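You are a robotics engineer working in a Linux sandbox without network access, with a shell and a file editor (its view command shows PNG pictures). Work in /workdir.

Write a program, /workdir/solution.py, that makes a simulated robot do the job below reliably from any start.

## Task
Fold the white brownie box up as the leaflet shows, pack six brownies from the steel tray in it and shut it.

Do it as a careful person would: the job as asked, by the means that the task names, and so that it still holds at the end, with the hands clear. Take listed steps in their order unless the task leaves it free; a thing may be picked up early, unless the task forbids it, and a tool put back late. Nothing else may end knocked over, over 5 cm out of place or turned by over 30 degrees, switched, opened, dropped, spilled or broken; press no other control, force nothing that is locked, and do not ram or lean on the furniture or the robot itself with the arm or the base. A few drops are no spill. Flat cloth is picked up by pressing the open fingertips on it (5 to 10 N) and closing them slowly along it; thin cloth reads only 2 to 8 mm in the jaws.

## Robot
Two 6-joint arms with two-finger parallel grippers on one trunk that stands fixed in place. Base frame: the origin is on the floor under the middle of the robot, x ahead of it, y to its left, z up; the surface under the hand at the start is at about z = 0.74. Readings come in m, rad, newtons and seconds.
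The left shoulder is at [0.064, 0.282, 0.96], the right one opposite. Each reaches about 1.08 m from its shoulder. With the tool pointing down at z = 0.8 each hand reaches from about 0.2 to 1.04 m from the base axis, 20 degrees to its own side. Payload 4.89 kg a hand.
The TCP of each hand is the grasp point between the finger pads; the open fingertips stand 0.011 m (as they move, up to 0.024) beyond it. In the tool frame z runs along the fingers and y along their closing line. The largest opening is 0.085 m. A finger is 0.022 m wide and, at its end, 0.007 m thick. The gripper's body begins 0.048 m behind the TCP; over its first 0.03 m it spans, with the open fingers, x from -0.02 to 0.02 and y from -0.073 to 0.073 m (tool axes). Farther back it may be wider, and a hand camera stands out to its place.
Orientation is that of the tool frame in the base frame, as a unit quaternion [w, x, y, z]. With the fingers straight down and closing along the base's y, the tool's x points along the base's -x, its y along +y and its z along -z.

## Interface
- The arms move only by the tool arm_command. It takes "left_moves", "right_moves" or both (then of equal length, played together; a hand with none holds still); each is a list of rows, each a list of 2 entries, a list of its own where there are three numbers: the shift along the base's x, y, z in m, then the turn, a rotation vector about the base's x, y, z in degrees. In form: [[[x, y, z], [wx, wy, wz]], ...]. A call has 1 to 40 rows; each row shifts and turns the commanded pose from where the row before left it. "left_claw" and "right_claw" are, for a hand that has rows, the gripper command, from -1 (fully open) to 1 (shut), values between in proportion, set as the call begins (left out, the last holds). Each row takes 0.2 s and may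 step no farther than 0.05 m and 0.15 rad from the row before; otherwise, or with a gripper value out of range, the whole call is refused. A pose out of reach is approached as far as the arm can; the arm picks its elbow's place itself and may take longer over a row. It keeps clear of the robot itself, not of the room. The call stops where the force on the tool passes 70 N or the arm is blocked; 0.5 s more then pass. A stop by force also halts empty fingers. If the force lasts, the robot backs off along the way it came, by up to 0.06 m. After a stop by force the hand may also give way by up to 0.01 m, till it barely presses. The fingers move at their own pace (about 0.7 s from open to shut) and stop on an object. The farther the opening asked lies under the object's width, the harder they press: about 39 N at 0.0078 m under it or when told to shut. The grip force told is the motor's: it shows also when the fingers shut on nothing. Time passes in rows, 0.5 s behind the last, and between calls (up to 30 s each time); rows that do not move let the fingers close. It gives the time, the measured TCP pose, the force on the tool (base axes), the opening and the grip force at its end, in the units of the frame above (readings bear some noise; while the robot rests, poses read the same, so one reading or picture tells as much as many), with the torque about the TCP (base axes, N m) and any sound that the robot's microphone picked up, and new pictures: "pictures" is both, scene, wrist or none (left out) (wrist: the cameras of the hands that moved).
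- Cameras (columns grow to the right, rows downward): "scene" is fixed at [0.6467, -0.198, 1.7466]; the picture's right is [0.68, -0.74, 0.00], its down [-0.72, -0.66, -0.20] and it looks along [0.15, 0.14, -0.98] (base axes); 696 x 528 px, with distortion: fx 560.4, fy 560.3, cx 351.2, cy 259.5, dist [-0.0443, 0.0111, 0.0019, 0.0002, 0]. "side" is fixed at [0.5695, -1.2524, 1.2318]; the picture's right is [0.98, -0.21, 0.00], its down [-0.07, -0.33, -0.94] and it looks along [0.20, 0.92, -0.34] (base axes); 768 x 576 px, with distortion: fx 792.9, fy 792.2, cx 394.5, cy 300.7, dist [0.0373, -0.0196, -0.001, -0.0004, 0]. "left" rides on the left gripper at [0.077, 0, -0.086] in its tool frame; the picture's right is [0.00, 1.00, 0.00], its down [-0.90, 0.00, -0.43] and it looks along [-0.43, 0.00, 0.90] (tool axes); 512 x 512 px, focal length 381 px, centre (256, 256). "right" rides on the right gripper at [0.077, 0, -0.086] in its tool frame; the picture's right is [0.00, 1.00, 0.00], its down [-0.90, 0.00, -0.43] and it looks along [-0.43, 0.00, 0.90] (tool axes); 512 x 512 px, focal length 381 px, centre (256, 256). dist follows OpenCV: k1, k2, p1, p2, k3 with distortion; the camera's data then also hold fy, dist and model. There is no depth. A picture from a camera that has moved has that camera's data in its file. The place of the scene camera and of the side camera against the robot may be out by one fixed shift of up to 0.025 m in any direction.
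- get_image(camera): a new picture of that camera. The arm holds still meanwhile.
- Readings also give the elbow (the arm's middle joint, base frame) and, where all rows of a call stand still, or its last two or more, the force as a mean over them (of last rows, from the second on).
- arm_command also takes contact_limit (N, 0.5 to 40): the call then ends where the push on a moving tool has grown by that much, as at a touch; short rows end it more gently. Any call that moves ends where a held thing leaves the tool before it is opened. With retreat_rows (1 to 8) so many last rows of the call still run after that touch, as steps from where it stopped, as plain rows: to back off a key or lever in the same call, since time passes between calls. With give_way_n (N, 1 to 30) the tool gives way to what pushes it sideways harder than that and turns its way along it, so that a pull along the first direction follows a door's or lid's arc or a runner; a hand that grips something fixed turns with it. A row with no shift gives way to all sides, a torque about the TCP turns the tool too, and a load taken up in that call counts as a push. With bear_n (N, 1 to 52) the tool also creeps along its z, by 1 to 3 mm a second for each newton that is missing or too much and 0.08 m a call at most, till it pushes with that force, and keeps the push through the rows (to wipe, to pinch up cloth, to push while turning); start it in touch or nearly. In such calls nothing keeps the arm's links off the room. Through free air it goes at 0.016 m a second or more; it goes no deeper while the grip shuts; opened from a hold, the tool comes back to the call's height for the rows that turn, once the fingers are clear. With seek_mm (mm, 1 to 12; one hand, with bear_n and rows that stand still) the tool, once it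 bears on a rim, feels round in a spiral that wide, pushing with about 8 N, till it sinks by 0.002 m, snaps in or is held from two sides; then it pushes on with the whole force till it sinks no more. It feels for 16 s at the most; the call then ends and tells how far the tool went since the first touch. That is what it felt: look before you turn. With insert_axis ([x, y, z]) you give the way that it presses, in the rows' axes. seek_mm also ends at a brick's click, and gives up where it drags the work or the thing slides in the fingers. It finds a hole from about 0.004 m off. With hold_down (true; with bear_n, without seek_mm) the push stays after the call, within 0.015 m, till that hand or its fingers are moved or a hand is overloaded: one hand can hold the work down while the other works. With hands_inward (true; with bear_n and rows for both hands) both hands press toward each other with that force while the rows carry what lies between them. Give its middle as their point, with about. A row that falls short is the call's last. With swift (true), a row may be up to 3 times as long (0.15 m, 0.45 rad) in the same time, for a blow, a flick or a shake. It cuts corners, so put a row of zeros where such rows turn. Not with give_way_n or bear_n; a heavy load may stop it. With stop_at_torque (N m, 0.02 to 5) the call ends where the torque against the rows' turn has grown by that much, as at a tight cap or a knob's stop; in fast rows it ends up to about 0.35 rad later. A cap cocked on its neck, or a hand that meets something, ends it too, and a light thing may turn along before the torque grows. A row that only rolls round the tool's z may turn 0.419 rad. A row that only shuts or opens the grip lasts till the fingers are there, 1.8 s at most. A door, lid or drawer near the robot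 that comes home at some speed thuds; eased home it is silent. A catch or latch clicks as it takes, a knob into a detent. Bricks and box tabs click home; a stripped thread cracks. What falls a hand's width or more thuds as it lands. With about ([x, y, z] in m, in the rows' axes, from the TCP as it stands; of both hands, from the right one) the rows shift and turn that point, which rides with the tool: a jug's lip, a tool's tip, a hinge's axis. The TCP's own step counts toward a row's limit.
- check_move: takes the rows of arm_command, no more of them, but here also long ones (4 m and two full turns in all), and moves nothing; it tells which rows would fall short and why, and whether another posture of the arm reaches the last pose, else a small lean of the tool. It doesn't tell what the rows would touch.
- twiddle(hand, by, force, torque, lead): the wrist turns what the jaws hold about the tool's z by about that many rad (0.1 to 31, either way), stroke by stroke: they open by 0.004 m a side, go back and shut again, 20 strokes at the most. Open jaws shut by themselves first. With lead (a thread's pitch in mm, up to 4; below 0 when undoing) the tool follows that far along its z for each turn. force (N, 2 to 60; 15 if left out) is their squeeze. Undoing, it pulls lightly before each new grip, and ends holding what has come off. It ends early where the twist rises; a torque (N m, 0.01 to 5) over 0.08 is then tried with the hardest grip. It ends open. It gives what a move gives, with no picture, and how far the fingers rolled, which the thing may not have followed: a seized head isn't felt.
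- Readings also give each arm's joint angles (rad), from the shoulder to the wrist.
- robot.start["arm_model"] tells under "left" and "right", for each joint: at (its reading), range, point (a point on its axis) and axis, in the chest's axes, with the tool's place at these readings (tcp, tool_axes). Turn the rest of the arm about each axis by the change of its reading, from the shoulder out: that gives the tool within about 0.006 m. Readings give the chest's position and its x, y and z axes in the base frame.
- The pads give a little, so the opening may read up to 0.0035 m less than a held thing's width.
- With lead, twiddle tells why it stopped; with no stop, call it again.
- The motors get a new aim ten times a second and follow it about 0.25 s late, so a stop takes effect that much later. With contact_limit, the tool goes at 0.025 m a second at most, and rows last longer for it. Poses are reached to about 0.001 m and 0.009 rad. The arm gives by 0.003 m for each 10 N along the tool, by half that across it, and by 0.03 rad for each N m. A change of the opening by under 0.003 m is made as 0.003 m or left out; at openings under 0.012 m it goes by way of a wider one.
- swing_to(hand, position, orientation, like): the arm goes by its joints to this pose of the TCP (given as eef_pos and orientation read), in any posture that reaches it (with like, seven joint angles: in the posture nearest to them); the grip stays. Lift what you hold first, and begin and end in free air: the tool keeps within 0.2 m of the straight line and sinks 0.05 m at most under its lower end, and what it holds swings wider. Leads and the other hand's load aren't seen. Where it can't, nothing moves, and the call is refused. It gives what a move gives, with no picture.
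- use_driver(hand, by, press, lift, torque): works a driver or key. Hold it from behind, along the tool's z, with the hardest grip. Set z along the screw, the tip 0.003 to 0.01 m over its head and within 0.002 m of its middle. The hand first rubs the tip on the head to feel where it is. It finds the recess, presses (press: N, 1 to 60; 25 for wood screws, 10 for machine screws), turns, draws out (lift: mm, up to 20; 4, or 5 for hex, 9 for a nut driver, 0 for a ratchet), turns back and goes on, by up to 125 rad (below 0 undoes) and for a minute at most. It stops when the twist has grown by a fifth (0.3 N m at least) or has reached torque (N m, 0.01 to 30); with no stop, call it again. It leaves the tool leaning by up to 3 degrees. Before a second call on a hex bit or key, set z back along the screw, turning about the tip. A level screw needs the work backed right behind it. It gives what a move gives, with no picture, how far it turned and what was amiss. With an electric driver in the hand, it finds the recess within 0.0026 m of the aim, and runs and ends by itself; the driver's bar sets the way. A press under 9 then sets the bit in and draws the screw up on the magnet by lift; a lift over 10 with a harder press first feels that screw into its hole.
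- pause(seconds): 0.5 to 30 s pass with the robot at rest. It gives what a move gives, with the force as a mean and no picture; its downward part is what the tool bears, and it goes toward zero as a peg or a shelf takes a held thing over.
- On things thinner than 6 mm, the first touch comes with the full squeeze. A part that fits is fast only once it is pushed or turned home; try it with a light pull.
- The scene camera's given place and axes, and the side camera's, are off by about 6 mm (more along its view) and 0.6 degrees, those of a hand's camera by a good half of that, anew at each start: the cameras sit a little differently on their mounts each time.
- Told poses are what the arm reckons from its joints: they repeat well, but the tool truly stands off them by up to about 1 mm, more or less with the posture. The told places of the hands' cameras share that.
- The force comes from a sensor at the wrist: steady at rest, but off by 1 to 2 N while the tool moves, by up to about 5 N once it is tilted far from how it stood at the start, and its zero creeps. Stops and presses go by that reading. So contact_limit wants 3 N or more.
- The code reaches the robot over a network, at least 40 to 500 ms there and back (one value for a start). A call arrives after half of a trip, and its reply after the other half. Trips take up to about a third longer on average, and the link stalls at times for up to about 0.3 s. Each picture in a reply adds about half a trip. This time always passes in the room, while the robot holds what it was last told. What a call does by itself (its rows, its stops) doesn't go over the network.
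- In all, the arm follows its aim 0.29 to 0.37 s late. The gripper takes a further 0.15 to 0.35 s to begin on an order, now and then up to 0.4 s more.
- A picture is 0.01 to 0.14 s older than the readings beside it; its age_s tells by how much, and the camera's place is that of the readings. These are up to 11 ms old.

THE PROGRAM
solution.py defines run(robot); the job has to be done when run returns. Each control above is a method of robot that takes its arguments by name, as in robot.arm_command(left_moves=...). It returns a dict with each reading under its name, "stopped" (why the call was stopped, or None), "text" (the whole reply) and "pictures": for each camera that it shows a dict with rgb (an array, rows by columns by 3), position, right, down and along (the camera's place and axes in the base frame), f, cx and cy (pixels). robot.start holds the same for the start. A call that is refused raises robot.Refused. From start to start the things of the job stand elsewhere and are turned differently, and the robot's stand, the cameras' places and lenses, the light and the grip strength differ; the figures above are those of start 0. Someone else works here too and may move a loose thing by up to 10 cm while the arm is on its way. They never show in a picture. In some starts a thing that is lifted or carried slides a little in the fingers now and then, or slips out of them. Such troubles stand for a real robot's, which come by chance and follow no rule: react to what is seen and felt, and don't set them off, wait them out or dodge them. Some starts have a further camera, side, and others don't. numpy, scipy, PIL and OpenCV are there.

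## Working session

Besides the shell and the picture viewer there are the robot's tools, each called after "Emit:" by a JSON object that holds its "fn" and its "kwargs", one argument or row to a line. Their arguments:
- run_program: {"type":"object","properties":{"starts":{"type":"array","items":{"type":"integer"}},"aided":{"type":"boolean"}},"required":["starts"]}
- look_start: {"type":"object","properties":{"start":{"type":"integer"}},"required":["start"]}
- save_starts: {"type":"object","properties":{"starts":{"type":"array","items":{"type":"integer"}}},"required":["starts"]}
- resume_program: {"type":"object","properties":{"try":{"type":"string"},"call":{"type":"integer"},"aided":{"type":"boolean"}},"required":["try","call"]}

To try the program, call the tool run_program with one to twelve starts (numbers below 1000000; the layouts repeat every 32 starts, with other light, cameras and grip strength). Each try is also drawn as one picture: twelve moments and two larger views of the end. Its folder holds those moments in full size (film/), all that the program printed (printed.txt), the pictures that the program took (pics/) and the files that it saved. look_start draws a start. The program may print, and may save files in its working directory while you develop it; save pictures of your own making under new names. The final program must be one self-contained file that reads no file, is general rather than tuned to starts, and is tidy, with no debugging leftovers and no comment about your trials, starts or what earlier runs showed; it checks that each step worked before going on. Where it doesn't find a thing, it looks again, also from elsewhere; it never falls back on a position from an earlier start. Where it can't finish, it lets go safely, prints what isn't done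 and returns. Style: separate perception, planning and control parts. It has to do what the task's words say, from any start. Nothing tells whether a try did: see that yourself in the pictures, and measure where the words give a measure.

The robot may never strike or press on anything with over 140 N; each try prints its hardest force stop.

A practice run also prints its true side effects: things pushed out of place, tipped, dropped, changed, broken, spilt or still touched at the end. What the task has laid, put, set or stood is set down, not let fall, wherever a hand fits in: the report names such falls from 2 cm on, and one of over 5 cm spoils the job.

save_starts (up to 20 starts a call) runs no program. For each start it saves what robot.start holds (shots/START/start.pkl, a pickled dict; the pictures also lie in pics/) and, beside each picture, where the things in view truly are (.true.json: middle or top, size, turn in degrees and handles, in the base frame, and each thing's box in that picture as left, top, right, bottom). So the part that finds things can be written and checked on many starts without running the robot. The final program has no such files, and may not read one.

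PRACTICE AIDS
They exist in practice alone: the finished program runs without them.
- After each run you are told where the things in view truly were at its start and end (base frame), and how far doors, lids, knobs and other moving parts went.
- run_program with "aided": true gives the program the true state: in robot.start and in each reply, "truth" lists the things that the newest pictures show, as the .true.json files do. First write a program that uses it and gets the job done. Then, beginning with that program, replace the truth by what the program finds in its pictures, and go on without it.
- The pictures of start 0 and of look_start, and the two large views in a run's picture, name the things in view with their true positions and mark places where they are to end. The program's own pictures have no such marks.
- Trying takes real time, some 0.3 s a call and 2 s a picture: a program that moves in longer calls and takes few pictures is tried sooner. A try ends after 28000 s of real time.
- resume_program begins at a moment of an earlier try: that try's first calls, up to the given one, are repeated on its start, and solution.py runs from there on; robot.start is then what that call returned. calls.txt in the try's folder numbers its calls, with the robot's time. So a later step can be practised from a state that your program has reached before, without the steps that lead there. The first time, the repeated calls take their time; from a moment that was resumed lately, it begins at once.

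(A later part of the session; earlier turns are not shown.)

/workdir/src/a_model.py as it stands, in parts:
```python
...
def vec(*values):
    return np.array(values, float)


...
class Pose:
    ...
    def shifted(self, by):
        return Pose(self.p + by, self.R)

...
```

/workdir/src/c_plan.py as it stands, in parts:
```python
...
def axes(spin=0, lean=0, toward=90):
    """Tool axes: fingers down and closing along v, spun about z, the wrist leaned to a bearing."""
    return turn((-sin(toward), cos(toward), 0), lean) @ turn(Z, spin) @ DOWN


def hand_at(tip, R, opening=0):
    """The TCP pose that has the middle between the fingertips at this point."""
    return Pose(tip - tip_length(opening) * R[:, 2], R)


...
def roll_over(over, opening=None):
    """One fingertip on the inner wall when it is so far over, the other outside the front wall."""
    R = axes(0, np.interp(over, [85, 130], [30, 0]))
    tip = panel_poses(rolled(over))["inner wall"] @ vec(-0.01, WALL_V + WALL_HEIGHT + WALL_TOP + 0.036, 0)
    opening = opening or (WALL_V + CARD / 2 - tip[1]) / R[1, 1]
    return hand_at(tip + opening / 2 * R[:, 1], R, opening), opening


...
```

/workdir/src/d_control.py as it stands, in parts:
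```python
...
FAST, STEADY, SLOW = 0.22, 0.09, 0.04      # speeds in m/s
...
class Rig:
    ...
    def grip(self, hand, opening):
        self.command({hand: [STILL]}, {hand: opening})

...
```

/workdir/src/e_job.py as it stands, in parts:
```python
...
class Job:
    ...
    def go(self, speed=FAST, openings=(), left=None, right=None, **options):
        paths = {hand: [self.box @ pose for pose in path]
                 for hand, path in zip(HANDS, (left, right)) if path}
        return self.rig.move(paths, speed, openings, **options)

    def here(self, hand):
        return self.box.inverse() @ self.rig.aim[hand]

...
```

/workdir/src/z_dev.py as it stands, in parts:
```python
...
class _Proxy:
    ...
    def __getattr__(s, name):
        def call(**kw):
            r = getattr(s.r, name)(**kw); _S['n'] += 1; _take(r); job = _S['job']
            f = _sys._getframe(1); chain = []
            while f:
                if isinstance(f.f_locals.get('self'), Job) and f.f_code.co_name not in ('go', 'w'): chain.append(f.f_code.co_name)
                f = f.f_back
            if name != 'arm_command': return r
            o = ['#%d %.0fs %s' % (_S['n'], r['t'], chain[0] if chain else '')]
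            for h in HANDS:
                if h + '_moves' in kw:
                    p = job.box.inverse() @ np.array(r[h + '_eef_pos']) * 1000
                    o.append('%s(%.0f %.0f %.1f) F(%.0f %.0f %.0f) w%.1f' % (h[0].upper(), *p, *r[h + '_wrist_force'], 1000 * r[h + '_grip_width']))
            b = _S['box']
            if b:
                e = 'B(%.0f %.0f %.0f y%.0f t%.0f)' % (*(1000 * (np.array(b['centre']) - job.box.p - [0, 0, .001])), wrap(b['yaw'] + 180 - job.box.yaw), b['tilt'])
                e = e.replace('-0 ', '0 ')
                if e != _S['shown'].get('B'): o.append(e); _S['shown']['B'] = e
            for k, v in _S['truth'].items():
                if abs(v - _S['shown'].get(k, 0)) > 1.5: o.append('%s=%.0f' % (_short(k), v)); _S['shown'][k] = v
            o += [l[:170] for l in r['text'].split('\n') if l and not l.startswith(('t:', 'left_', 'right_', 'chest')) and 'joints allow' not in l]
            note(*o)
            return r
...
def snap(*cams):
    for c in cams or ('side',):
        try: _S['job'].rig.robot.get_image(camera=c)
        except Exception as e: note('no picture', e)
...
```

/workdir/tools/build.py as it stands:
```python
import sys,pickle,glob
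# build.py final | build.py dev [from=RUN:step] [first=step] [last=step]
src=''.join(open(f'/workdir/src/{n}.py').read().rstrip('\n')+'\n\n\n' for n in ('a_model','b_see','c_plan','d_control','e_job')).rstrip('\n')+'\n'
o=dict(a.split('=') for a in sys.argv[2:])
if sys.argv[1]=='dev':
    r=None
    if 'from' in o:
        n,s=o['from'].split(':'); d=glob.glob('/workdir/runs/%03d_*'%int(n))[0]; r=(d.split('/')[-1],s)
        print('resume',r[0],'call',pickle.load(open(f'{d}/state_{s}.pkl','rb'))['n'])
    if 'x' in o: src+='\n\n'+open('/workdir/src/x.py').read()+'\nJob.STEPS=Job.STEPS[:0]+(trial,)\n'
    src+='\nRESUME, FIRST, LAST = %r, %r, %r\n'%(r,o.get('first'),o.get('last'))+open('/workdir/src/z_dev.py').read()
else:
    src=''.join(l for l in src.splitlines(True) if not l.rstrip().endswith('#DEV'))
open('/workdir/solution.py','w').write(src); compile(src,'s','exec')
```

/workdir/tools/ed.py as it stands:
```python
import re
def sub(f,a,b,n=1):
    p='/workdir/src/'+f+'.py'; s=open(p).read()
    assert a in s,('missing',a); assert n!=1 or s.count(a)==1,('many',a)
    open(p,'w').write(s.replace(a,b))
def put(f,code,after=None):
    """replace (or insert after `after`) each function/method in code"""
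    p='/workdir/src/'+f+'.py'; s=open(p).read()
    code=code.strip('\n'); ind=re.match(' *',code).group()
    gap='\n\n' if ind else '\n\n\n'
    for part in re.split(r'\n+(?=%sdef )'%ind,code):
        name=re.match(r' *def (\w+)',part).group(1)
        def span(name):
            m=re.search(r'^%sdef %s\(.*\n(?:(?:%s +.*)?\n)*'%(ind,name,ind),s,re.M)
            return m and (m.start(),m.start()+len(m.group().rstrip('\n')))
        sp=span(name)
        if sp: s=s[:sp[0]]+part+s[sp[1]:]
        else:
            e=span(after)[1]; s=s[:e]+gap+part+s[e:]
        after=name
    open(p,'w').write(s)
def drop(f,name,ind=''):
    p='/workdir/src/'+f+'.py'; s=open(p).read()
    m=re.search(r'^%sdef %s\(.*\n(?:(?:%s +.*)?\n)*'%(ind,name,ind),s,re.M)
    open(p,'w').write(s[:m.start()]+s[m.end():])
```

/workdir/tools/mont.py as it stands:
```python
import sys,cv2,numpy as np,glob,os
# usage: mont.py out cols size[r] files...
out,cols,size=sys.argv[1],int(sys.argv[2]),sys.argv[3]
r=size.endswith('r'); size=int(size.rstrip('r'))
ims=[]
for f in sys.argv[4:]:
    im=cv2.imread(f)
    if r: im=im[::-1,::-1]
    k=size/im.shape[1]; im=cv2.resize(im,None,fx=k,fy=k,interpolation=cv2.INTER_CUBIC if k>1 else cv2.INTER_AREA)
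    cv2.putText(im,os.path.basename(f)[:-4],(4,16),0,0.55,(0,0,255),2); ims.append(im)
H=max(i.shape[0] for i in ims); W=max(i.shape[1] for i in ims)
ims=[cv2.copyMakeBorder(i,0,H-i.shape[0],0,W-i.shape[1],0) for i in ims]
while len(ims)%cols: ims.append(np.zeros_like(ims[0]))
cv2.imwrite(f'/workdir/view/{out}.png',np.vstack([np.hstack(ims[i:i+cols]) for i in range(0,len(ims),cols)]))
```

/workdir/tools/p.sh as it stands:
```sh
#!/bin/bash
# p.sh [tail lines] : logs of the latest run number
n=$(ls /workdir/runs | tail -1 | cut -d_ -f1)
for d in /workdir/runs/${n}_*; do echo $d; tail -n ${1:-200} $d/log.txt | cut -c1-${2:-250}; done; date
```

```bash
cd /workdir && tools/p.sh; ls runs/023*/pics | grep png | tr '\n' ' '
```

```text
/workdir/runs/023_start19
== raise_front_wall after call 105 real 181
#106 190s raise_front_wall R(5 -62 43.7) F(0 1 -1) w0.0 B(-1 1 1 y0 t0) nbe=84 ns=90 fbe=84 fs=90 nfe=87 ffe=92
#107 192s pin R(5 -72 43.1) F(1 1 -0) w0.0
#108 193s pin R(5 -73 30.8) F(1 1 0) w0.0
#109 195s pin R(5 -72 24.0) F(-8 3 29) w0.0 B(-1 1 0 y0 t0)
#110 196s raise_front_wall L(-64 239 -0.8) F(0 -3 -2) w0.0
#111 197s raise_front_wall L(-63 240 -16.4) F(0 -3 -1) w0.0
#112 200s raise_front_wall L(-52 194 63.8) F(0 -2 -3) w0.0 B(0 1 0 y0 t0) fw=30 wt=9 iw=8
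#113 202s raise_front_wall L(-36 156 96.9) F(-0 -1 -1) w0.0 fw=58
#114 204s raise_front_wall L(-20 113 109.5) F(0 -1 -1) w0.0 fw=84 nfe=89 wt=7 iw=6
== lock_front_wall after call 115 real 210
#116 205s lock_front_wall L(-10 117 99.5) F(0 -0 -1) w56.4 fw=90 wt=10 iw=8
#118 206s lock_front_wall L(-10 103 95.8) F(-0 0 2) w57.2 wt=19 iw=13
#119 207s lock_front_wall L(-10 93 83.9) F(0 0 1) w56.8 B(1 1 0 y0 t0) wt=41
#120 208s lock_front_wall L(-10 86 72.1) F(2 -0 2) w56.8 wt=59
#121 210s lock_front_wall L(-10 82 61.1) F(1 -0 2) w56.8 wt=81
#123 211s lock_front_wall L(-10 77 61.8) F(-1 -1 1) w44.5 wt=94 iw=11
#125 213s lock_front_wall L(-10 75 56.3) F(-2 1 3) w40.4 wt=98 iw=22 stopped in row 3 (left hand): the held thing left the tool; the commanded pose is now the measured one
#126 215s lock_front_wall L(-9 75 57.6) F(0 1 1) w39.3 B(1 0 0 y0 t0) stopped in row 1 (left hand): the held thing left the tool; the commanded pose is now the measured one
#127 216s lock_front_wall L(-9 75 57.6) F(2 0 4) w39.3 ffe=90
#129 217s lock_front_wall L(-10 77 51.1) F(1 3 6) w33.5 iw=38
#131 219s lock_front_wall L(-10 81 45.9) F(-1 2 2) w25.6 iw=54 stopped in row 2 (left hand): the held thing left the tool; the commanded pose is now the measured one
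#132 220s lock_front_wall L(-10 81 45.9) F(-1 2 2) w25.6
#134 221s lock_front_wall L(-10 84 45.9) F(-0 -1 7) w20.8 fw=89 iw=63
#136 222s lock_front_wall L(-10 85 46.0) F(0 -8 8) w20.4 wt=94 iw=68
#138 224s lock_front_wall L(-10 84 46.5) F(-1 -2 1) w40.4 wt=91 iw=54
#139 226s lock_front_wall L(-10 93 98.5) F(0 0 0) w40.0 fw=52 nfe=88 wt=57 iw=35
== end after call 141
real 254 {'nlw': 0, 'nbe': 84, 'lid': 0, 'lf': 0, 'bw': 0, 'ns': 90, 'flw': 0, 'fbe': 84, 'fs': 90, 'fw': 52, 'nfe': 88, 'wt': 57, 'iw': 35, 'ffe': 89}
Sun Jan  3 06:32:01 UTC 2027
132_right.png 144_side.png 146_left.png 151_left.png 153_left.png 158_left.png 160_left.png 163_left.png 165_left.png 167_left.png 170_left.png 171_side.png 
```

```bash
cd /workdir && python3 tools/mont.py a 3 420 runs/023*/pics/{151,160,163,165,167,170}_left.png
```

```text
(no output)
```

View /workdir/view/a.png

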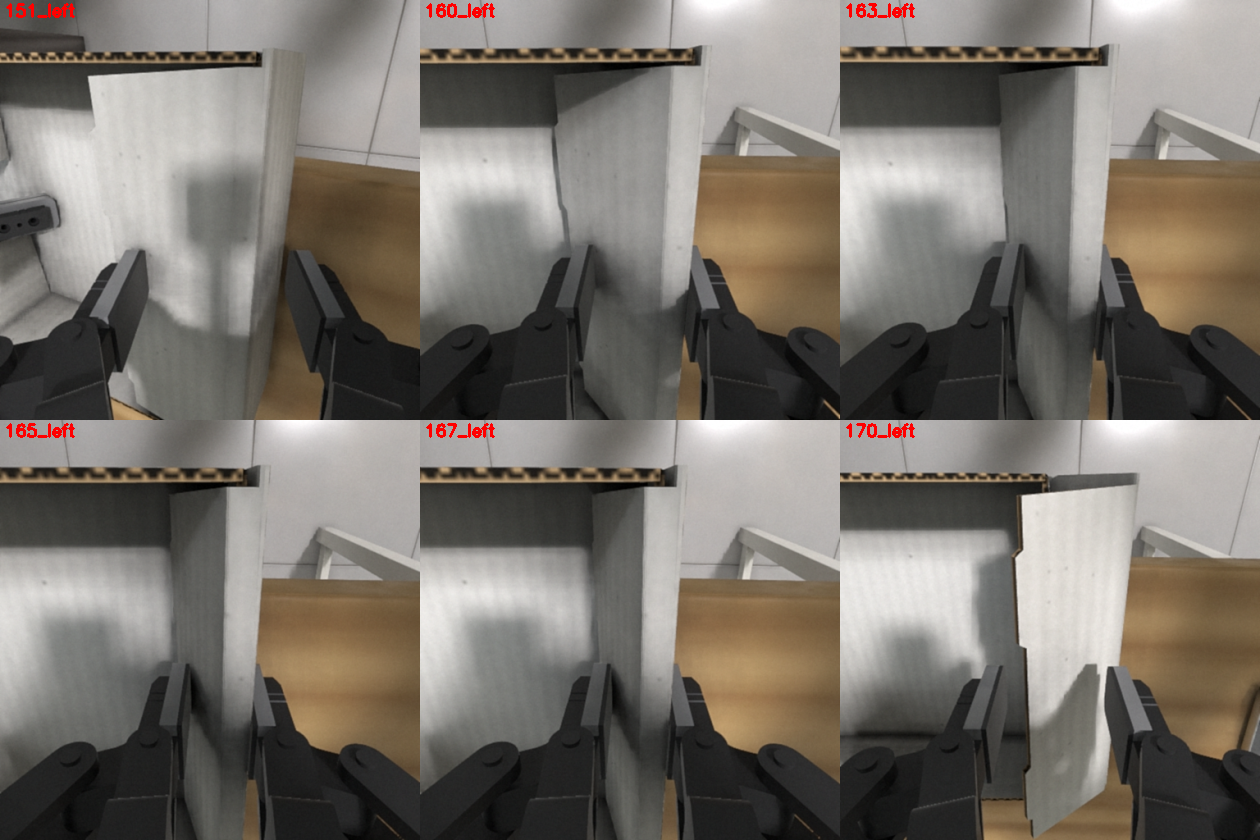

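```bash
cd /workdir && cat > /tmp/e.py <<'E'
exec(open('/workdir/tools/ed.py').read())
sub('z_dev',"""1000 * r[h + '_grip_width']))""","""1000 * r[h + '_grip_width']) + (' g%.0f' % r[h + '_grasp_force'] if r[h + '_grip_width'] > 0.001 and r[h + '_grasp_force'] > 0.6 else ''))""")
sub('z_dev',"o += [l[:170] for l in","o += [l.replace('; the commanded pose is now the measured one', '')[:170] for l in")
E
python3 /tmp/e.py; cat > src/x.py <<'E'
def trial(self):
    pose, opening = roll_over(180)
    self.go(SLOW, left=[pose.shifted(-0.002*V)])
    for w in (0.013, 0.009):
        self.rig.grip("left", w); snap("left")
    self.go(SLOW, left=[pose]*2)
    self.rig.grip("left", 0.04)
    self.go(STEADY, left=[pose.shifted(0.06 * Z)]); snap("left", "side")
E
python3 tools/build.py dev from=23:lock_front_wall x=1
```

```text
resume 023_start19 call 115
```

Emit:
{"fn": "resume_program", "kwargs": {
  "try": "023_start19",
  "call": 134,
  "aided": true
}}

```text
start 19: the program ran to its end; ended at 229 s after 10 calls; force stops 0; side effects: brownie box is still touched; picture: runs/024_start19/film.png
truly, at the start (base frame, m): white brownie box middle [0.846, -0.151, 0.741], turned 146.0 degrees; brownie middle [0.712, 0.121, 0.753], turned -87.0 degrees; white brownie box inside top [0.845, -0.152, 0.743], turned 146.0 degrees; brownie middle [0.709, 0.181, 0.753], turned -90.0 degrees; brownie middle [0.844, 0.188, 0.753], turned -87.0 degrees; brownie middle [0.776, 0.185, 0.753], turned -84.0 degrees; brownie middle [0.78, 0.125, 0.753], turned -90.0 degrees; brownie middle [0.848, 0.128, 0.753], turned -84.0 degrees; white brownie box right lid wing middle [0.629, -0.288, 0.741], turned to 0.0 degrees (shut 90.0, open 0.0); white brownie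 box right back ear middle [0.687, -0.185, 0.741], turned to 0.0 degrees (shut 90.0, open 0.0); white brownie box lid middle [0.717, -0.342, 0.741], turned to 0.0 degrees (shut 90.0, open 0.0); white brownie box lid flap middle [0.656, -0.432, 0.741], turned to 0.0 degrees (shut 90.0, open 0.0); steel tray middle [0.778, 0.155, 0.745], turned -87.0 degrees; white brownie box back wall middle [0.78, -0.249, 0.741], turned to -0.0 degrees (shut 90.0, open 0.0); white brownie box right side middle [0.752, -0.087, 0.741], turned to 0.0 degrees (shut 90.0, open 0.0); white brownie box left lid wing middle [0.8, -0.403, 0.741], turned to 0.0 degrees (shut 90.0, open 0.0)
truly, at the end (base frame, m): white brownie box middle [0.641, -0.152, 0.741], turned -179.0 degrees; brownie middle [0.712, 0.121, 0.753], turned -87.0 degrees; white brownie box inside top [0.641, -0.153, 0.743], turned -179.0 degrees; brownie middle [0.709, 0.181, 0.753], turned -90.0 degrees; brownie middle [0.844, 0.188, 0.753], turned -87.0 degrees; brownie middle [0.776, 0.185, 0.753], turned -84.0 degrees; brownie middle [0.78, 0.125, 0.753], turned -90.0 degrees; brownie middle [0.848, 0.128, 0.753], turned -84.0 degrees; white brownie box inner wall middle [0.64, -0.052, 0.804], turned to 37.6 degrees (shut 90.0, open 0.0); white brownie box back wall middle [0.643, -0.27, 0.741], turned to 0.0 degrees (shut 90.0, open 0.0); white brownie box left back ear middle [0.7, -0.242, 0.768], turned to 84.0 degrees (shut 90.0, open 0.0); white brownie box wall top middle [0.639, -0.029, 0.787], turned to 57.2 degrees (shut 90.0, open 0.0); white brownie box right back ear middle [0.586, -0.244, 0.768], turned to 84.1 degrees (shut 90.0, open 0.0); white brownie box front wall middle [0.64, -0.044, 0.763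], turned to 52.1 degrees (shut 90.0, open 0.0); white brownie box right front ear middle [0.583, -0.063, 0.768], turned to 87.6 degrees (shut 90.0, open 0.0); white brownie box left front ear middle [0.697, -0.062, 0.768], turned to 89.1 degrees (shut 90.0, open 0.0)
truly, parts that move: white brownie box right lid wing turns from 90 (shut) to 0 (open) degrees: 0 at the start, 0 to 0 on the way, 0 at the end; white brownie box right back ear turns from 90 (shut) to 0 (open) degrees: 0 at the start, 0 to 84.1 on the way, 84.1 at the end; white brownie box lid turns from 90 (shut) to 0 (open) degrees: 0 at the start, 0 to 0 on the way, 0 at the end; white brownie box lid flap turns from 90 (shut) to 0 (open) degrees: 0 at the start, 0 to 0 on the way, 0 at the end; white brownie box back wall turns from 90 (shut) to 0 (open) degrees: -0 at the start, -0 to 0.2 on the way, 0 at the end; white brownie box right side turns from 90 (shut) to 0 (open) degrees: 0 at the start, 0 to 90.5 on the way, 90.5 at the end; white brownie box left lid wing turns from 90 (shut) to 0 (open) degrees: 0 at the start, 0 to 0 on the way, 0 at the end; white brownie box inner wall turns from 90 (shut) to 0 (open) degrees: 0.3 at the start, 0.1 to 66.4 on the way, 37.6 at the end
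```

```bash
cd /workdir && tools/p.sh; ls runs/024*/pics | grep png | tr '\n' ' '
```

```text
/workdir/runs/024_start19
== trial after call 115 real 67
#116 222s trial L(-10 84 45.9) F(-0 -4 11) w20.8 g15 B(1 0 0 y0 t0) nbe=84 ns=90 fbe=84 fs=90 fw=89 nfe=90 wt=96 iw=63 ffe=90
#117 223s trial L(-10 84 45.9) F(-2 -3 12) w20.8 g28
#119 224s trial L(-10 84 45.9) F(-2 -3 12) w20.4 g28 iw=65
#121 225s trial L(-10 84 45.9) F(-1 -8 10) w20.4 g28 wt=94
#122 228s trial L(-10 84 45.9) F(-0 -1 2) w40.8 g1 wt=89 iw=56
#123 229s trial L(-10 93 96.3) F(-0 0 0) w40.4 fw=52 nfe=88 wt=57 iw=38
== end after call 125
real 88 {'nlw': 0, 'nbe': 84, 'lid': 0, 'lf': 0, 'bw': 0, 'ns': 90, 'flw': 0, 'fbe': 84, 'fs': 90, 'fw': 52, 'nfe': 88, 'wt': 57, 'iw': 38, 'ffe': 89}
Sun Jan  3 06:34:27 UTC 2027
169_left.png 171_left.png 175_left.png 176_side.png 
```

```bash
cd /workdir && cat > src/x.py <<'E'
def trial(self):
    pose, opening = roll_over(180)
    pose=pose.shifted(-0.002*V)
    self.go(SLOW, left=[pose.shifted(0.003*Z)])
    self.rig.grip("left", 0.009); snap("left")
    for k in (5,7,9):
        self.go(SLOW, left=[pose.shifted(0.001*k*Z)]*2)
    self.go(SLOW, left=[pose.shifted(0.003*Z+0.002*V)]*2)
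    self.rig.grip("left", 0.014); snap("left")
    self.rig.grip("left", 0.04)
    self.go(STEADY, left=[pose.shifted(0.06 * Z)]); snap("left", "side")
E
python3 tools/build.py dev from=23:lock_front_wall x=1
```

```text
resume 023_start19 call 115
```

Emit:
{"fn": "resume_program", "kwargs": {
  "try": "023_start19",
  "call": 134,
  "aided": true
}}

```text
start 19: the program ran to its end; ended at 232 s after 13 calls; force stops 0; side effects: brownie box is still touched; picture: runs/025_start19/film.png
truly, at the start (base frame, m): white brownie box middle [0.846, -0.151, 0.741], turned 146.0 degrees; brownie middle [0.712, 0.121, 0.753], turned -87.0 degrees; white brownie box inside top [0.845, -0.152, 0.743], turned 146.0 degrees; brownie middle [0.709, 0.181, 0.753], turned -90.0 degrees; brownie middle [0.844, 0.188, 0.753], turned -87.0 degrees; brownie middle [0.776, 0.185, 0.753], turned -84.0 degrees; brownie middle [0.78, 0.125, 0.753], turned -90.0 degrees; brownie middle [0.848, 0.128, 0.753], turned -84.0 degrees; white brownie box right lid wing middle [0.629, -0.288, 0.741], turned to 0.0 degrees (shut 90.0, open 0.0); white brownie box right back ear middle [0.687, -0.185, 0.741], turned to 0.0 degrees (shut 90.0, open 0.0); white brownie box lid middle [0.717, -0.342, 0.741], turned to 0.0 degrees (shut 90.0, open 0.0); white brownie box lid flap middle [0.656, -0.432, 0.741], turned to 0.0 degrees (shut 90.0, open 0.0); steel tray middle [0.778, 0.155, 0.745], turned -87.0 degrees; white brownie box back wall middle [0.78, -0.249, 0.741], turned to -0.0 degrees (shut 90.0, open 0.0); white brownie box right side middle [0.752, -0.087, 0.741], turned to 0.0 degrees (shut 90.0, open 0.0); white brownie box left lid wing middle [0.8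, -0.403, 0.741], turned to 0.0 degrees (shut 90.0, open 0.0)
truly, at the end (base frame, m): white brownie box middle [0.641, -0.151, 0.741], turned -179.0 degrees; brownie middle [0.712, 0.121, 0.753], turned -87.0 degrees; white brownie box inside top [0.641, -0.153, 0.743], turned -179.0 degrees; brownie middle [0.709, 0.181, 0.753], turned -90.0 degrees; brownie middle [0.844, 0.188, 0.753], turned -87.0 degrees; brownie middle [0.776, 0.185, 0.753], turned -84.0 degrees; brownie middle [0.78, 0.125, 0.753], turned -90.0 degrees; brownie middle [0.848, 0.128, 0.753], turned -84.0 degrees; white brownie box inner wall middle [0.64, -0.054, 0.799], turned to 49.0 degrees (shut 90.0, open 0.0); white brownie box back wall middle [0.643, -0.269, 0.741], turned to 0.0 degrees (shut 90.0, open 0.0); white brownie box left back ear middle [0.7, -0.241, 0.768], turned to 84.0 degrees (shut 90.0, open 0.0); white brownie box wall top middle [0.639, -0.028, 0.787], turned to 57.3 degrees (shut 90.0, open 0.0); white brownie box right back ear middle [0.585, -0.243, 0.768], turned to 84.1 degrees (shut 90.0, open 0.0); white brownie box front wall middle [0.639, -0.043, 0.763], turned to 52.1 degrees (shut 90.0, open 0.0); white brownie box right front ear middle [0.583, -0.063, 0.768], turned to 87.6 degrees (shut 90.0, open 0.0); white brownie box left front ear middle [0.697, -0.061, 0.768], turned to 88.9 degrees (shut 90.0, open 0.0)
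truly, parts that move: white brownie box right lid wing turns from 90 (shut) to 0 (open) degrees: 0 at the start, 0 to 0 on the way, 0 at the end; white brownie box right back ear turns from 90 (shut) to 0 (open) degrees: 0 at the start, 0 to 84.1 on the way, 84.1 at the end; white brownie box lid turns from 90 (shut) to 0 (open) degrees: 0 at the start, 0 to 0 on the way, 0 at the end; white brownie box lid flap turns from 90 (shut) to 0 (open) degrees: 0 at the start, 0 to 0 on the way, 0 at the end; white brownie box back wall turns from 90 (shut) to 0 (open) degrees: -0 at the start, -0 to 0.6 on the way, 0 at the end; white brownie box right side turns from 90 (shut) to 0 (open) degrees: 0 at the start, 0 to 0 on the way, 0 at the end; white brownie box left lid wing turns from 90 (shut) to 0 (open) degrees: 0 at the start, 0 to 0 on the way, 0 at the end; white brownie box wall top turns from 90 (shut) to 0 (open) degrees: 96.6 at the start, 57.3 to 96.6 on the way, 57.3 at the end
```

```bash
cd /workdir && tools/p.sh; ls runs/025*/pics | grep png | tr '\n' ' '
```

```text
/workdir/runs/025_start19
== trial after call 115 real 2
#116 222s trial L(-10 84 45.9) F(0 -5 6) w20.8 g15 B(1 0 0 y0 t0) nbe=84 ns=90 fbe=84 fs=90 fw=89 nfe=90 wt=96 iw=64 ffe=92
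#117 223s trial L(-10 84 46.0) F(-0 -4 6) w20.4 g28 wt=95 iw=66
#119 224s trial L(-10 84 46.0) F(-0 -5 3) w20.4 g28 B(1 1 0 y0 t0)
#120 225s trial L(-10 85 46.9) F(3 -9 -4) w19.2 g25 B(1 1 1 y0 t0) wt=89 iw=74
#121 226s trial L(-10 86 48.3) F(4 -10 -5) w17.5 g20 B(1 1 1 y0 t1) wt=84 iw=82
#122 227s trial L(-10 87 46.5) F(2 -11 5) w17.2 g19 B(1 1 0 y0 t0) wt=81 iw=85
#123 229s trial L(-10 87 46.6) F(-1 2 2) w15.6 g8 wt=78 iw=92
#125 231s trial L(-10 86 46.5) F(-0 -1 2) w40.4 fw=87 iw=70
#126 232s trial L(-10 91 100.3) F(-0 0 0) w40.4 fw=52 nfe=88 wt=57 iw=49
== end after call 128
real 32 {'nlw': 0, 'nbe': 84, 'lid': 0, 'lf': 0, 'bw': 0, 'ns': 90, 'flw': 0, 'fbe': 84, 'fs': 90, 'fw': 52, 'nfe': 88, 'wt': 57, 'iw': 49, 'ffe': 92}
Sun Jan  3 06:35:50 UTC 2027
170_left.png 176_left.png 180_left.png 181_side.png 
```

```bash
cd /workdir && cat > src/x.py <<'E'
def trial(self):
    pose, opening = roll_over(155)
    for k in (1,2,3,4,5):
        self.go(SLOW, left=[pose.shifted(k*vec(0,0.004,0.001))]*2)
    snap("left")
    pose, opening = roll_over(180)
    pose=pose.shifted(0.002*Z)
    self.go(SLOW, {"left":0.013}, left=[pose.shifted(0.0015*V)]*2)
    self.rig.grip("left", 0.005); snap("left")
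    self.rig.grip("left", 0.04)
    self.go(STEADY, left=[pose.shifted(0.06 * Z)]); snap("left", "side")
E
python3 tools/build.py dev from=23:lock_front_wall x=1
```

```text
resume 023_start19 call 115
```

Emit:
{"fn": "resume_program", "kwargs": {
  "try": "023_start19",
  "call": 132,
  "aided": true
}}

```text
start 19: the program ran to its end; ended at 227 s after 8 calls; force stops 1, the hardest at 70 N; side effects: brownie box is still touched; brownie box inner is still touched; picture: runs/026_start19/film.png
truly, at the start (base frame, m): white brownie box middle [0.846, -0.151, 0.741], turned 146.0 degrees; brownie middle [0.712, 0.121, 0.753], turned -87.0 degrees; white brownie box inside top [0.845, -0.152, 0.743], turned 146.0 degrees; brownie middle [0.709, 0.181, 0.753], turned -90.0 degrees; brownie middle [0.844, 0.188, 0.753], turned -87.0 degrees; brownie middle [0.776, 0.185, 0.753], turned -84.0 degrees; brownie middle [0.78, 0.125, 0.753], turned -90.0 degrees; brownie middle [0.848, 0.128, 0.753], turned -84.0 degrees; white brownie box right lid wing middle [0.629, -0.288, 0.741], turned to 0.0 degrees (shut 90.0, open 0.0); white brownie box right back ear middle [0.687, -0.185, 0.741], turned to 0.0 degrees (shut 90.0, open 0.0); white brownie box lid middle [0.717, -0.342, 0.741], turned to 0.0 degrees (shut 90.0, open 0.0); white brownie box lid flap middle [0.656, -0.432, 0.741], turned to 0.0 degrees (shut 90.0, open 0.0); steel tray middle [0.778, 0.155, 0.745], turned -87.0 degrees; white brownie box back wall middle [0.78, -0.249, 0.741], turned to -0.0 degrees (shut 90.0, open 0.0); white brownie box right side middle [0.752, -0.087, 0.741], turned to 0.0 degrees (shut 90.0, open 0.0); white brownie box left lid wing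 middle [0.8, -0.403, 0.741], turned to 0.0 degrees (shut 90.0, open 0.0)
truly, at the end (base frame, m): white brownie box middle [0.642, -0.146, 0.741], turned -180.0 degrees; brownie middle [0.712, 0.121, 0.753], turned -87.0 degrees; white brownie box inside top [0.642, -0.147, 0.743], turned -180.0 degrees; brownie middle [0.709, 0.181, 0.753], turned -90.0 degrees; brownie middle [0.844, 0.188, 0.753], turned -87.0 degrees; brownie middle [0.776, 0.185, 0.753], turned -84.0 degrees; brownie middle [0.78, 0.125, 0.753], turned -90.0 degrees; brownie middle [0.848, 0.128, 0.753], turned -84.0 degrees; white brownie box wall top middle [0.641, -0.056, 0.794], turned to 96.3 degrees (shut 90.0, open 0.0); white brownie box inner wall middle [0.641, -0.071, 0.77], turned to 58.5 degrees (shut 90.0, open 0.0); white brownie box front wall middle [0.641, -0.053, 0.768], turned to 88.7 degrees (shut 90.0, open 0.0); white brownie box back wall middle [0.642, -0.264, 0.742], turned to 0.0 degrees (shut 90.0, open 0.0); white brownie box right front ear middle [0.584, -0.057, 0.768], turned to 89.6 degrees (shut 90.0, open 0.0); white brownie box left back ear middle [0.699, -0.237, 0.768], turned to 83.9 degrees (shut 90.0, open 0.0); white brownie box right back ear middle [0.585, -0.237, 0.768], turned to 84.1 degrees (shut 90.0, open 0.0); white brownie box left front ear middle [0.698, -0.057, 0.768], turned to 89.5 degrees (shut 90.0, open 0.0)
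truly, parts that move: white brownie box right lid wing turns from 90 (shut) to 0 (open) degrees: 0 at the start, 0 to 0 on the way, 0 at the end; white brownie box right back ear turns from 90 (shut) to 0 (open) degrees: 0 at the start, 0 to 84.1 on the way, 84.1 at the end; white brownie box lid turns from 90 (shut) to 0 (open) degrees: 0 at the start, 0 to 0 on the way, 0 at the end; white brownie box lid flap turns from 90 (shut) to 0 (open) degrees: 0 at the start, 0 to 0 on the way, 0 at the end; white brownie box back wall turns from 90 (shut) to 0 (open) degrees: -0 at the start, -0 to 0.2 on the way, 0 at the end; white brownie box right side turns from 90 (shut) to 0 (open) degrees: 0 at the start, 0 to 90.5 on the way, 90.5 at the end; white brownie box left lid wing turns from 90 (shut) to 0 (open) degrees: 0 at the start, 0 to 0 on the way, 0 at the end; white brownie box inner wall turns from 90 (shut) to 0 (open) degrees: 0.3 at the start, 0.1 to 64.5 on the way, 58.5 at the end
```

```bash
cd /workdir && tools/p.sh; ls runs/026*/pics | grep png | tr '\n' ' '
```

```text
/workdir/runs/026_start19
== trial after call 115 real 61
#116 221s trial L(-11 82 46.9) F(2 -3 1) w23.7 g1 B(1 0 0 y0 t0) nbe=84 ns=90 fbe=84 fs=90 fw=90 nfe=90 wt=97 iw=57 ffe=90 stopped in row 2 (left hand): the held thing left the tool
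#117 222s trial L(-11 84 46.5) F(-1 -4 1) w24.1 g2 iw=59
#118 223s trial L(-11 87 46.9) F(-0 -11 -2) w24.8 g6 B(1 1 0 y0 t0) iw=64
#119 224s trial L(-10 90 49.1) F(0 -14 1) w25.6 g7 B(1 2 0 y0 t0)
#120 225s trial L(-10 93 51.5) F(1 -16 1) w26.0 g8 B(2 3 0 y-1 t0)
#121 226s trial L(-10 93 53.4) F(-0 -2 3) w24.8 g1 B(2 6 0 y-1 t0) iw=59 stops so far: 1, the hardest at 70 N stopped in row 2 (right hand): the force on the tool passed its limit at 70 N (the readings are from after the stop)
    ~~~~~~~^^^^^^^^^^^^^^^^^^^^^^^^^^^^^^^^^^^^^^^^^^^^^^^^^^^
  File "solution.py", line 737, in go
    return self.rig.move(paths, speed, openings, **options)
           ~~~~~~~~~~~~~^^^^^^^^^^^^^^^^^^^^^^^^^^^^^^^^^^^
  File "solution.py", line 704, in move
    raise Failure(f"an arm was stopped: {stopped}")
<run_path>.Failure: an arm was stopped: stopped in row 2 (right hand): the force on the tool passed its limit at 70 N (the readings are from after the stop); the commanded pose is now the measured one

real 78 {'nlw': 0, 'nbe': 84, 'lid': 0, 'lf': 0, 'bw': 0, 'ns': 90, 'flw': 0, 'fbe': 84, 'fs': 90, 'fw': 89, 'nfe': 90, 'wt': 96, 'iw': 59, 'ffe': 90}
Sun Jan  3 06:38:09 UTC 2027
171_side.png 172_scene.png 
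```

```bash
cd /workdir && cat > /tmp/e.py <<'E'
exec(open('/workdir/tools/ed.py').read())
sub('z_dev',"                if h + '_moves' in kw:\n","                if h + '_moves' not in kw and np.linalg.norm(np.subtract(r[h + '_wrist_force'], _S['shown'].get(h, 0))) > 5: o.append('%s:F(%.0f %.0f %.0f)' % (h[0], *r[h + '_wrist_force'])); _S['shown'][h] = r[h + '_wrist_force']\n                if h + '_moves' in kw:\n                    _S['shown'][h] = r[h + '_wrist_force']\n")
E
python3 /tmp/e.py; cat > src/x.py <<'E'
def trial(self):
    pose=hand_at(vec(-0.01,0.076,0.007),axes(),0.034)
    self.go(SLOW, {"left":0.034}, left=[pose]*2); snap("left")
    self.go(STEADY, right=[self.here("right").shifted(0.02*Z)])
    self.rig.grip("left", 0.02); snap("left")
    self.rig.grip("left", 0.012); snap("left")
    self.rig.grip("left", 0.005); snap("left")
    self.rig.grip("left", 0.0); snap("left")
    self.rig.grip("left", 0.04)
    self.go(STEADY, left=[pose.shifted(0.08 * Z)]); snap("left", "side")
E
python3 tools/build.py dev from=23:lock_front_wall x=1
```

```text
resume 023_start19 call 115
```

Emit:
{"fn": "resume_program", "kwargs": {
  "try": "023_start19",
  "call": 129,
  "aided": true
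}}

```text
start 19: the program ran to its end; ended at 231 s after 15 calls; force stops 0; side effects: none; picture: runs/027_start19/film.png
truly, at the start (base frame, m): white brownie box middle [0.846, -0.151, 0.741], turned 146.0 degrees; brownie middle [0.712, 0.121, 0.753], turned -87.0 degrees; white brownie box inside top [0.845, -0.152, 0.743], turned 146.0 degrees; brownie middle [0.709, 0.181, 0.753], turned -90.0 degrees; brownie middle [0.844, 0.188, 0.753], turned -87.0 degrees; brownie middle [0.776, 0.185, 0.753], turned -84.0 degrees; brownie middle [0.78, 0.125, 0.753], turned -90.0 degrees; brownie middle [0.848, 0.128, 0.753], turned -84.0 degrees; white brownie box right lid wing middle [0.629, -0.288, 0.741], turned to 0.0 degrees (shut 90.0, open 0.0); white brownie box right back ear middle [0.687, -0.185, 0.741], turned to 0.0 degrees (shut 90.0, open 0.0); white brownie box lid middle [0.717, -0.342, 0.741], turned to 0.0 degrees (shut 90.0, open 0.0); white brownie box lid flap middle [0.656, -0.432, 0.741], turned to 0.0 degrees (shut 90.0, open 0.0); steel tray middle [0.778, 0.155, 0.745], turned -87.0 degrees; white brownie box back wall middle [0.78, -0.249, 0.741], turned to -0.0 degrees (shut 90.0, open 0.0); white brownie box right side middle [0.752, -0.087, 0.741], turned to 0.0 degrees (shut 90.0, open 0.0); white brownie box left lid wing middle [0.8, -0.403, 0.741], turned to 0.0 degrees (shut 90.0, open 0.0)
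truly, at the end (base frame, m): white brownie box middle [0.641, -0.164, 0.742], turned -179.0 degrees; brownie middle [0.712, 0.121, 0.753], turned -87.0 degrees; white brownie box inside top [0.641, -0.166, 0.743], turned -179.0 degrees; brownie middle [0.709, 0.181, 0.753], turned -90.0 degrees; brownie middle [0.844, 0.188, 0.753], turned -87.0 degrees; brownie middle [0.776, 0.185, 0.753], turned -84.0 degrees; brownie middle [0.78, 0.125, 0.753], turned -90.0 degrees; brownie middle [0.848, 0.128, 0.753], turned -84.0 degrees; white brownie box wall top middle [0.64, -0.076, 0.795], turned to 77.4 degrees (shut 90.0, open 0.0); white brownie box left back ear middle [0.7, -0.255, 0.768], turned to 83.7 degrees (shut 90.0, open 0.0); white brownie box back wall middle [0.643, -0.283, 0.742], turned to -0.0 degrees (shut 90.0, open 0.0); white brownie box right back ear middle [0.585, -0.257, 0.768], turned to 83.9 degrees (shut 90.0, open 0.0); white brownie box inner wall middle [0.64, -0.08, 0.77], turned to 101.6 degrees (shut 90.0, open 0.0); white brownie box front wall middle [0.64, -0.073, 0.768], turned to 89.6 degrees (shut 90.0, open 0.0); white brownie box right front ear middle [0.583, -0.077, 0.768], turned to 89.6 degrees (shut 90.0, open 0.0); white brownie box left side middle [0.728, -0.163, 0.768], turned to 90.2 degrees (shut 90.0, open 0.0)
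truly, parts that move: white brownie box right lid wing turns from 90 (shut) to 0 (open) degrees: 0 at the start, 0 to 0 on the way, 0 at the end; white brownie box right back ear turns from 90 (shut) to 0 (open) degrees: 0 at the start, 0 to 84.1 on the way, 83.9 at the end; white brownie box lid turns from 90 (shut) to 0 (open) degrees: 0 at the start, 0 to 0 on the way, 0 at the end; white brownie box lid flap turns from 90 (shut) to 0 (open) degrees: 0 at the start, 0 to 0 on the way, 0 at the end; white brownie box back wall turns from 90 (shut) to 0 (open) degrees: -0 at the start, -0 to 0.2 on the way, -0 at the end; white brownie box right side turns from 90 (shut) to 0 (open) degrees: 0 at the start, 0 to 90.5 on the way, 90.5 at the end; white brownie box left lid wing turns from 90 (shut) to 0 (open) degrees: 0 at the start, 0 to 0 on the way, 0 at the end; white brownie box inner wall turns from 90 (shut) to 0 (open) degrees: 0.3 at the start, 0.1 to 109.5 on the way, 101.6 at the end
```

```bash
cd /workdir && tools/p.sh; ls runs/027*/pics | grep png | tr '\n' ' '
```

```text
/workdir/runs/027_start19
== trial after call 115 real 56
#116 219s trial L(-10 77 30.7) F(-0 5 8) w34.1 g4 r:F(-4 2 31) B(1 0 0 y0 t0) nbe=84 ns=90 fbe=84 fs=90 fw=90 nfe=90 wt=98 iw=53 ffe=90
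#118 221s trial l:F(-0 1 4) R(5 -72 32.6) F(1 0 -1) w0.0 B(1 -2 0 y0 t0)
#119 222s trial L(-10 75 28.2) F(1 1 2) w23.7 g16 B(1 -7 1 y0 t0) fw=89 wt=87 iw=78
#121 224s trial L(-10 76 27.8) F(0 1 2) w10.8 g2 B(1 -12 0 y0 t0) wt=70 iw=109
#123 226s trial L(-10 76 27.4) F(-0 0 3) w9.2 g20 B(1 -13 1 y0 t0)
#125 227s trial L(-10 76 27.4) F(-1 0 3) w9.2 g19
#127 229s trial L(-11 76 27.6) F(0 0 0) w40.4 B(1 -12 1 y0 t0) wt=77 iw=102
#128 231s trial L(-10 76 110.1) F(0 -0 0) w40.4
== end after call 130
real 86 {'nlw': 0, 'nbe': 84, 'lid': 0, 'lf': 0, 'bw': 0, 'ns': 90, 'flw': 0, 'fbe': 84, 'fs': 90, 'fw': 90, 'nfe': 90, 'wt': 77, 'iw': 102, 'ffe': 90}
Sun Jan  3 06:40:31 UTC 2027
162_left.png 166_left.png 168_left.png 170_left.png 172_left.png 175_left.png 176_side.png 
```

```bash
cd /workdir && python3 tools/mont.py a 3 420 runs/027*/pics/{168,175}_left.png runs/027*/pics/176_side.png; tail -n 16 runs/027*/calls.txt | cut -c1-200
```

```text
129 217.3 s arm_command
130 218.8 s arm_command
131 218.9 s get_image
132 220.9 s arm_command
133 222.4 s arm_command
134 222.4 s get_image
135 224.5 s arm_command
136 224.6 s get_image
137 225.9 s arm_command
138 225.9 s get_image
139 227.0 s arm_command
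140 227.1 s get_image
141 229.3 s arm_command
142 231.0 s arm_command
143 231.0 s get_image
144 231.1 s get_image
```

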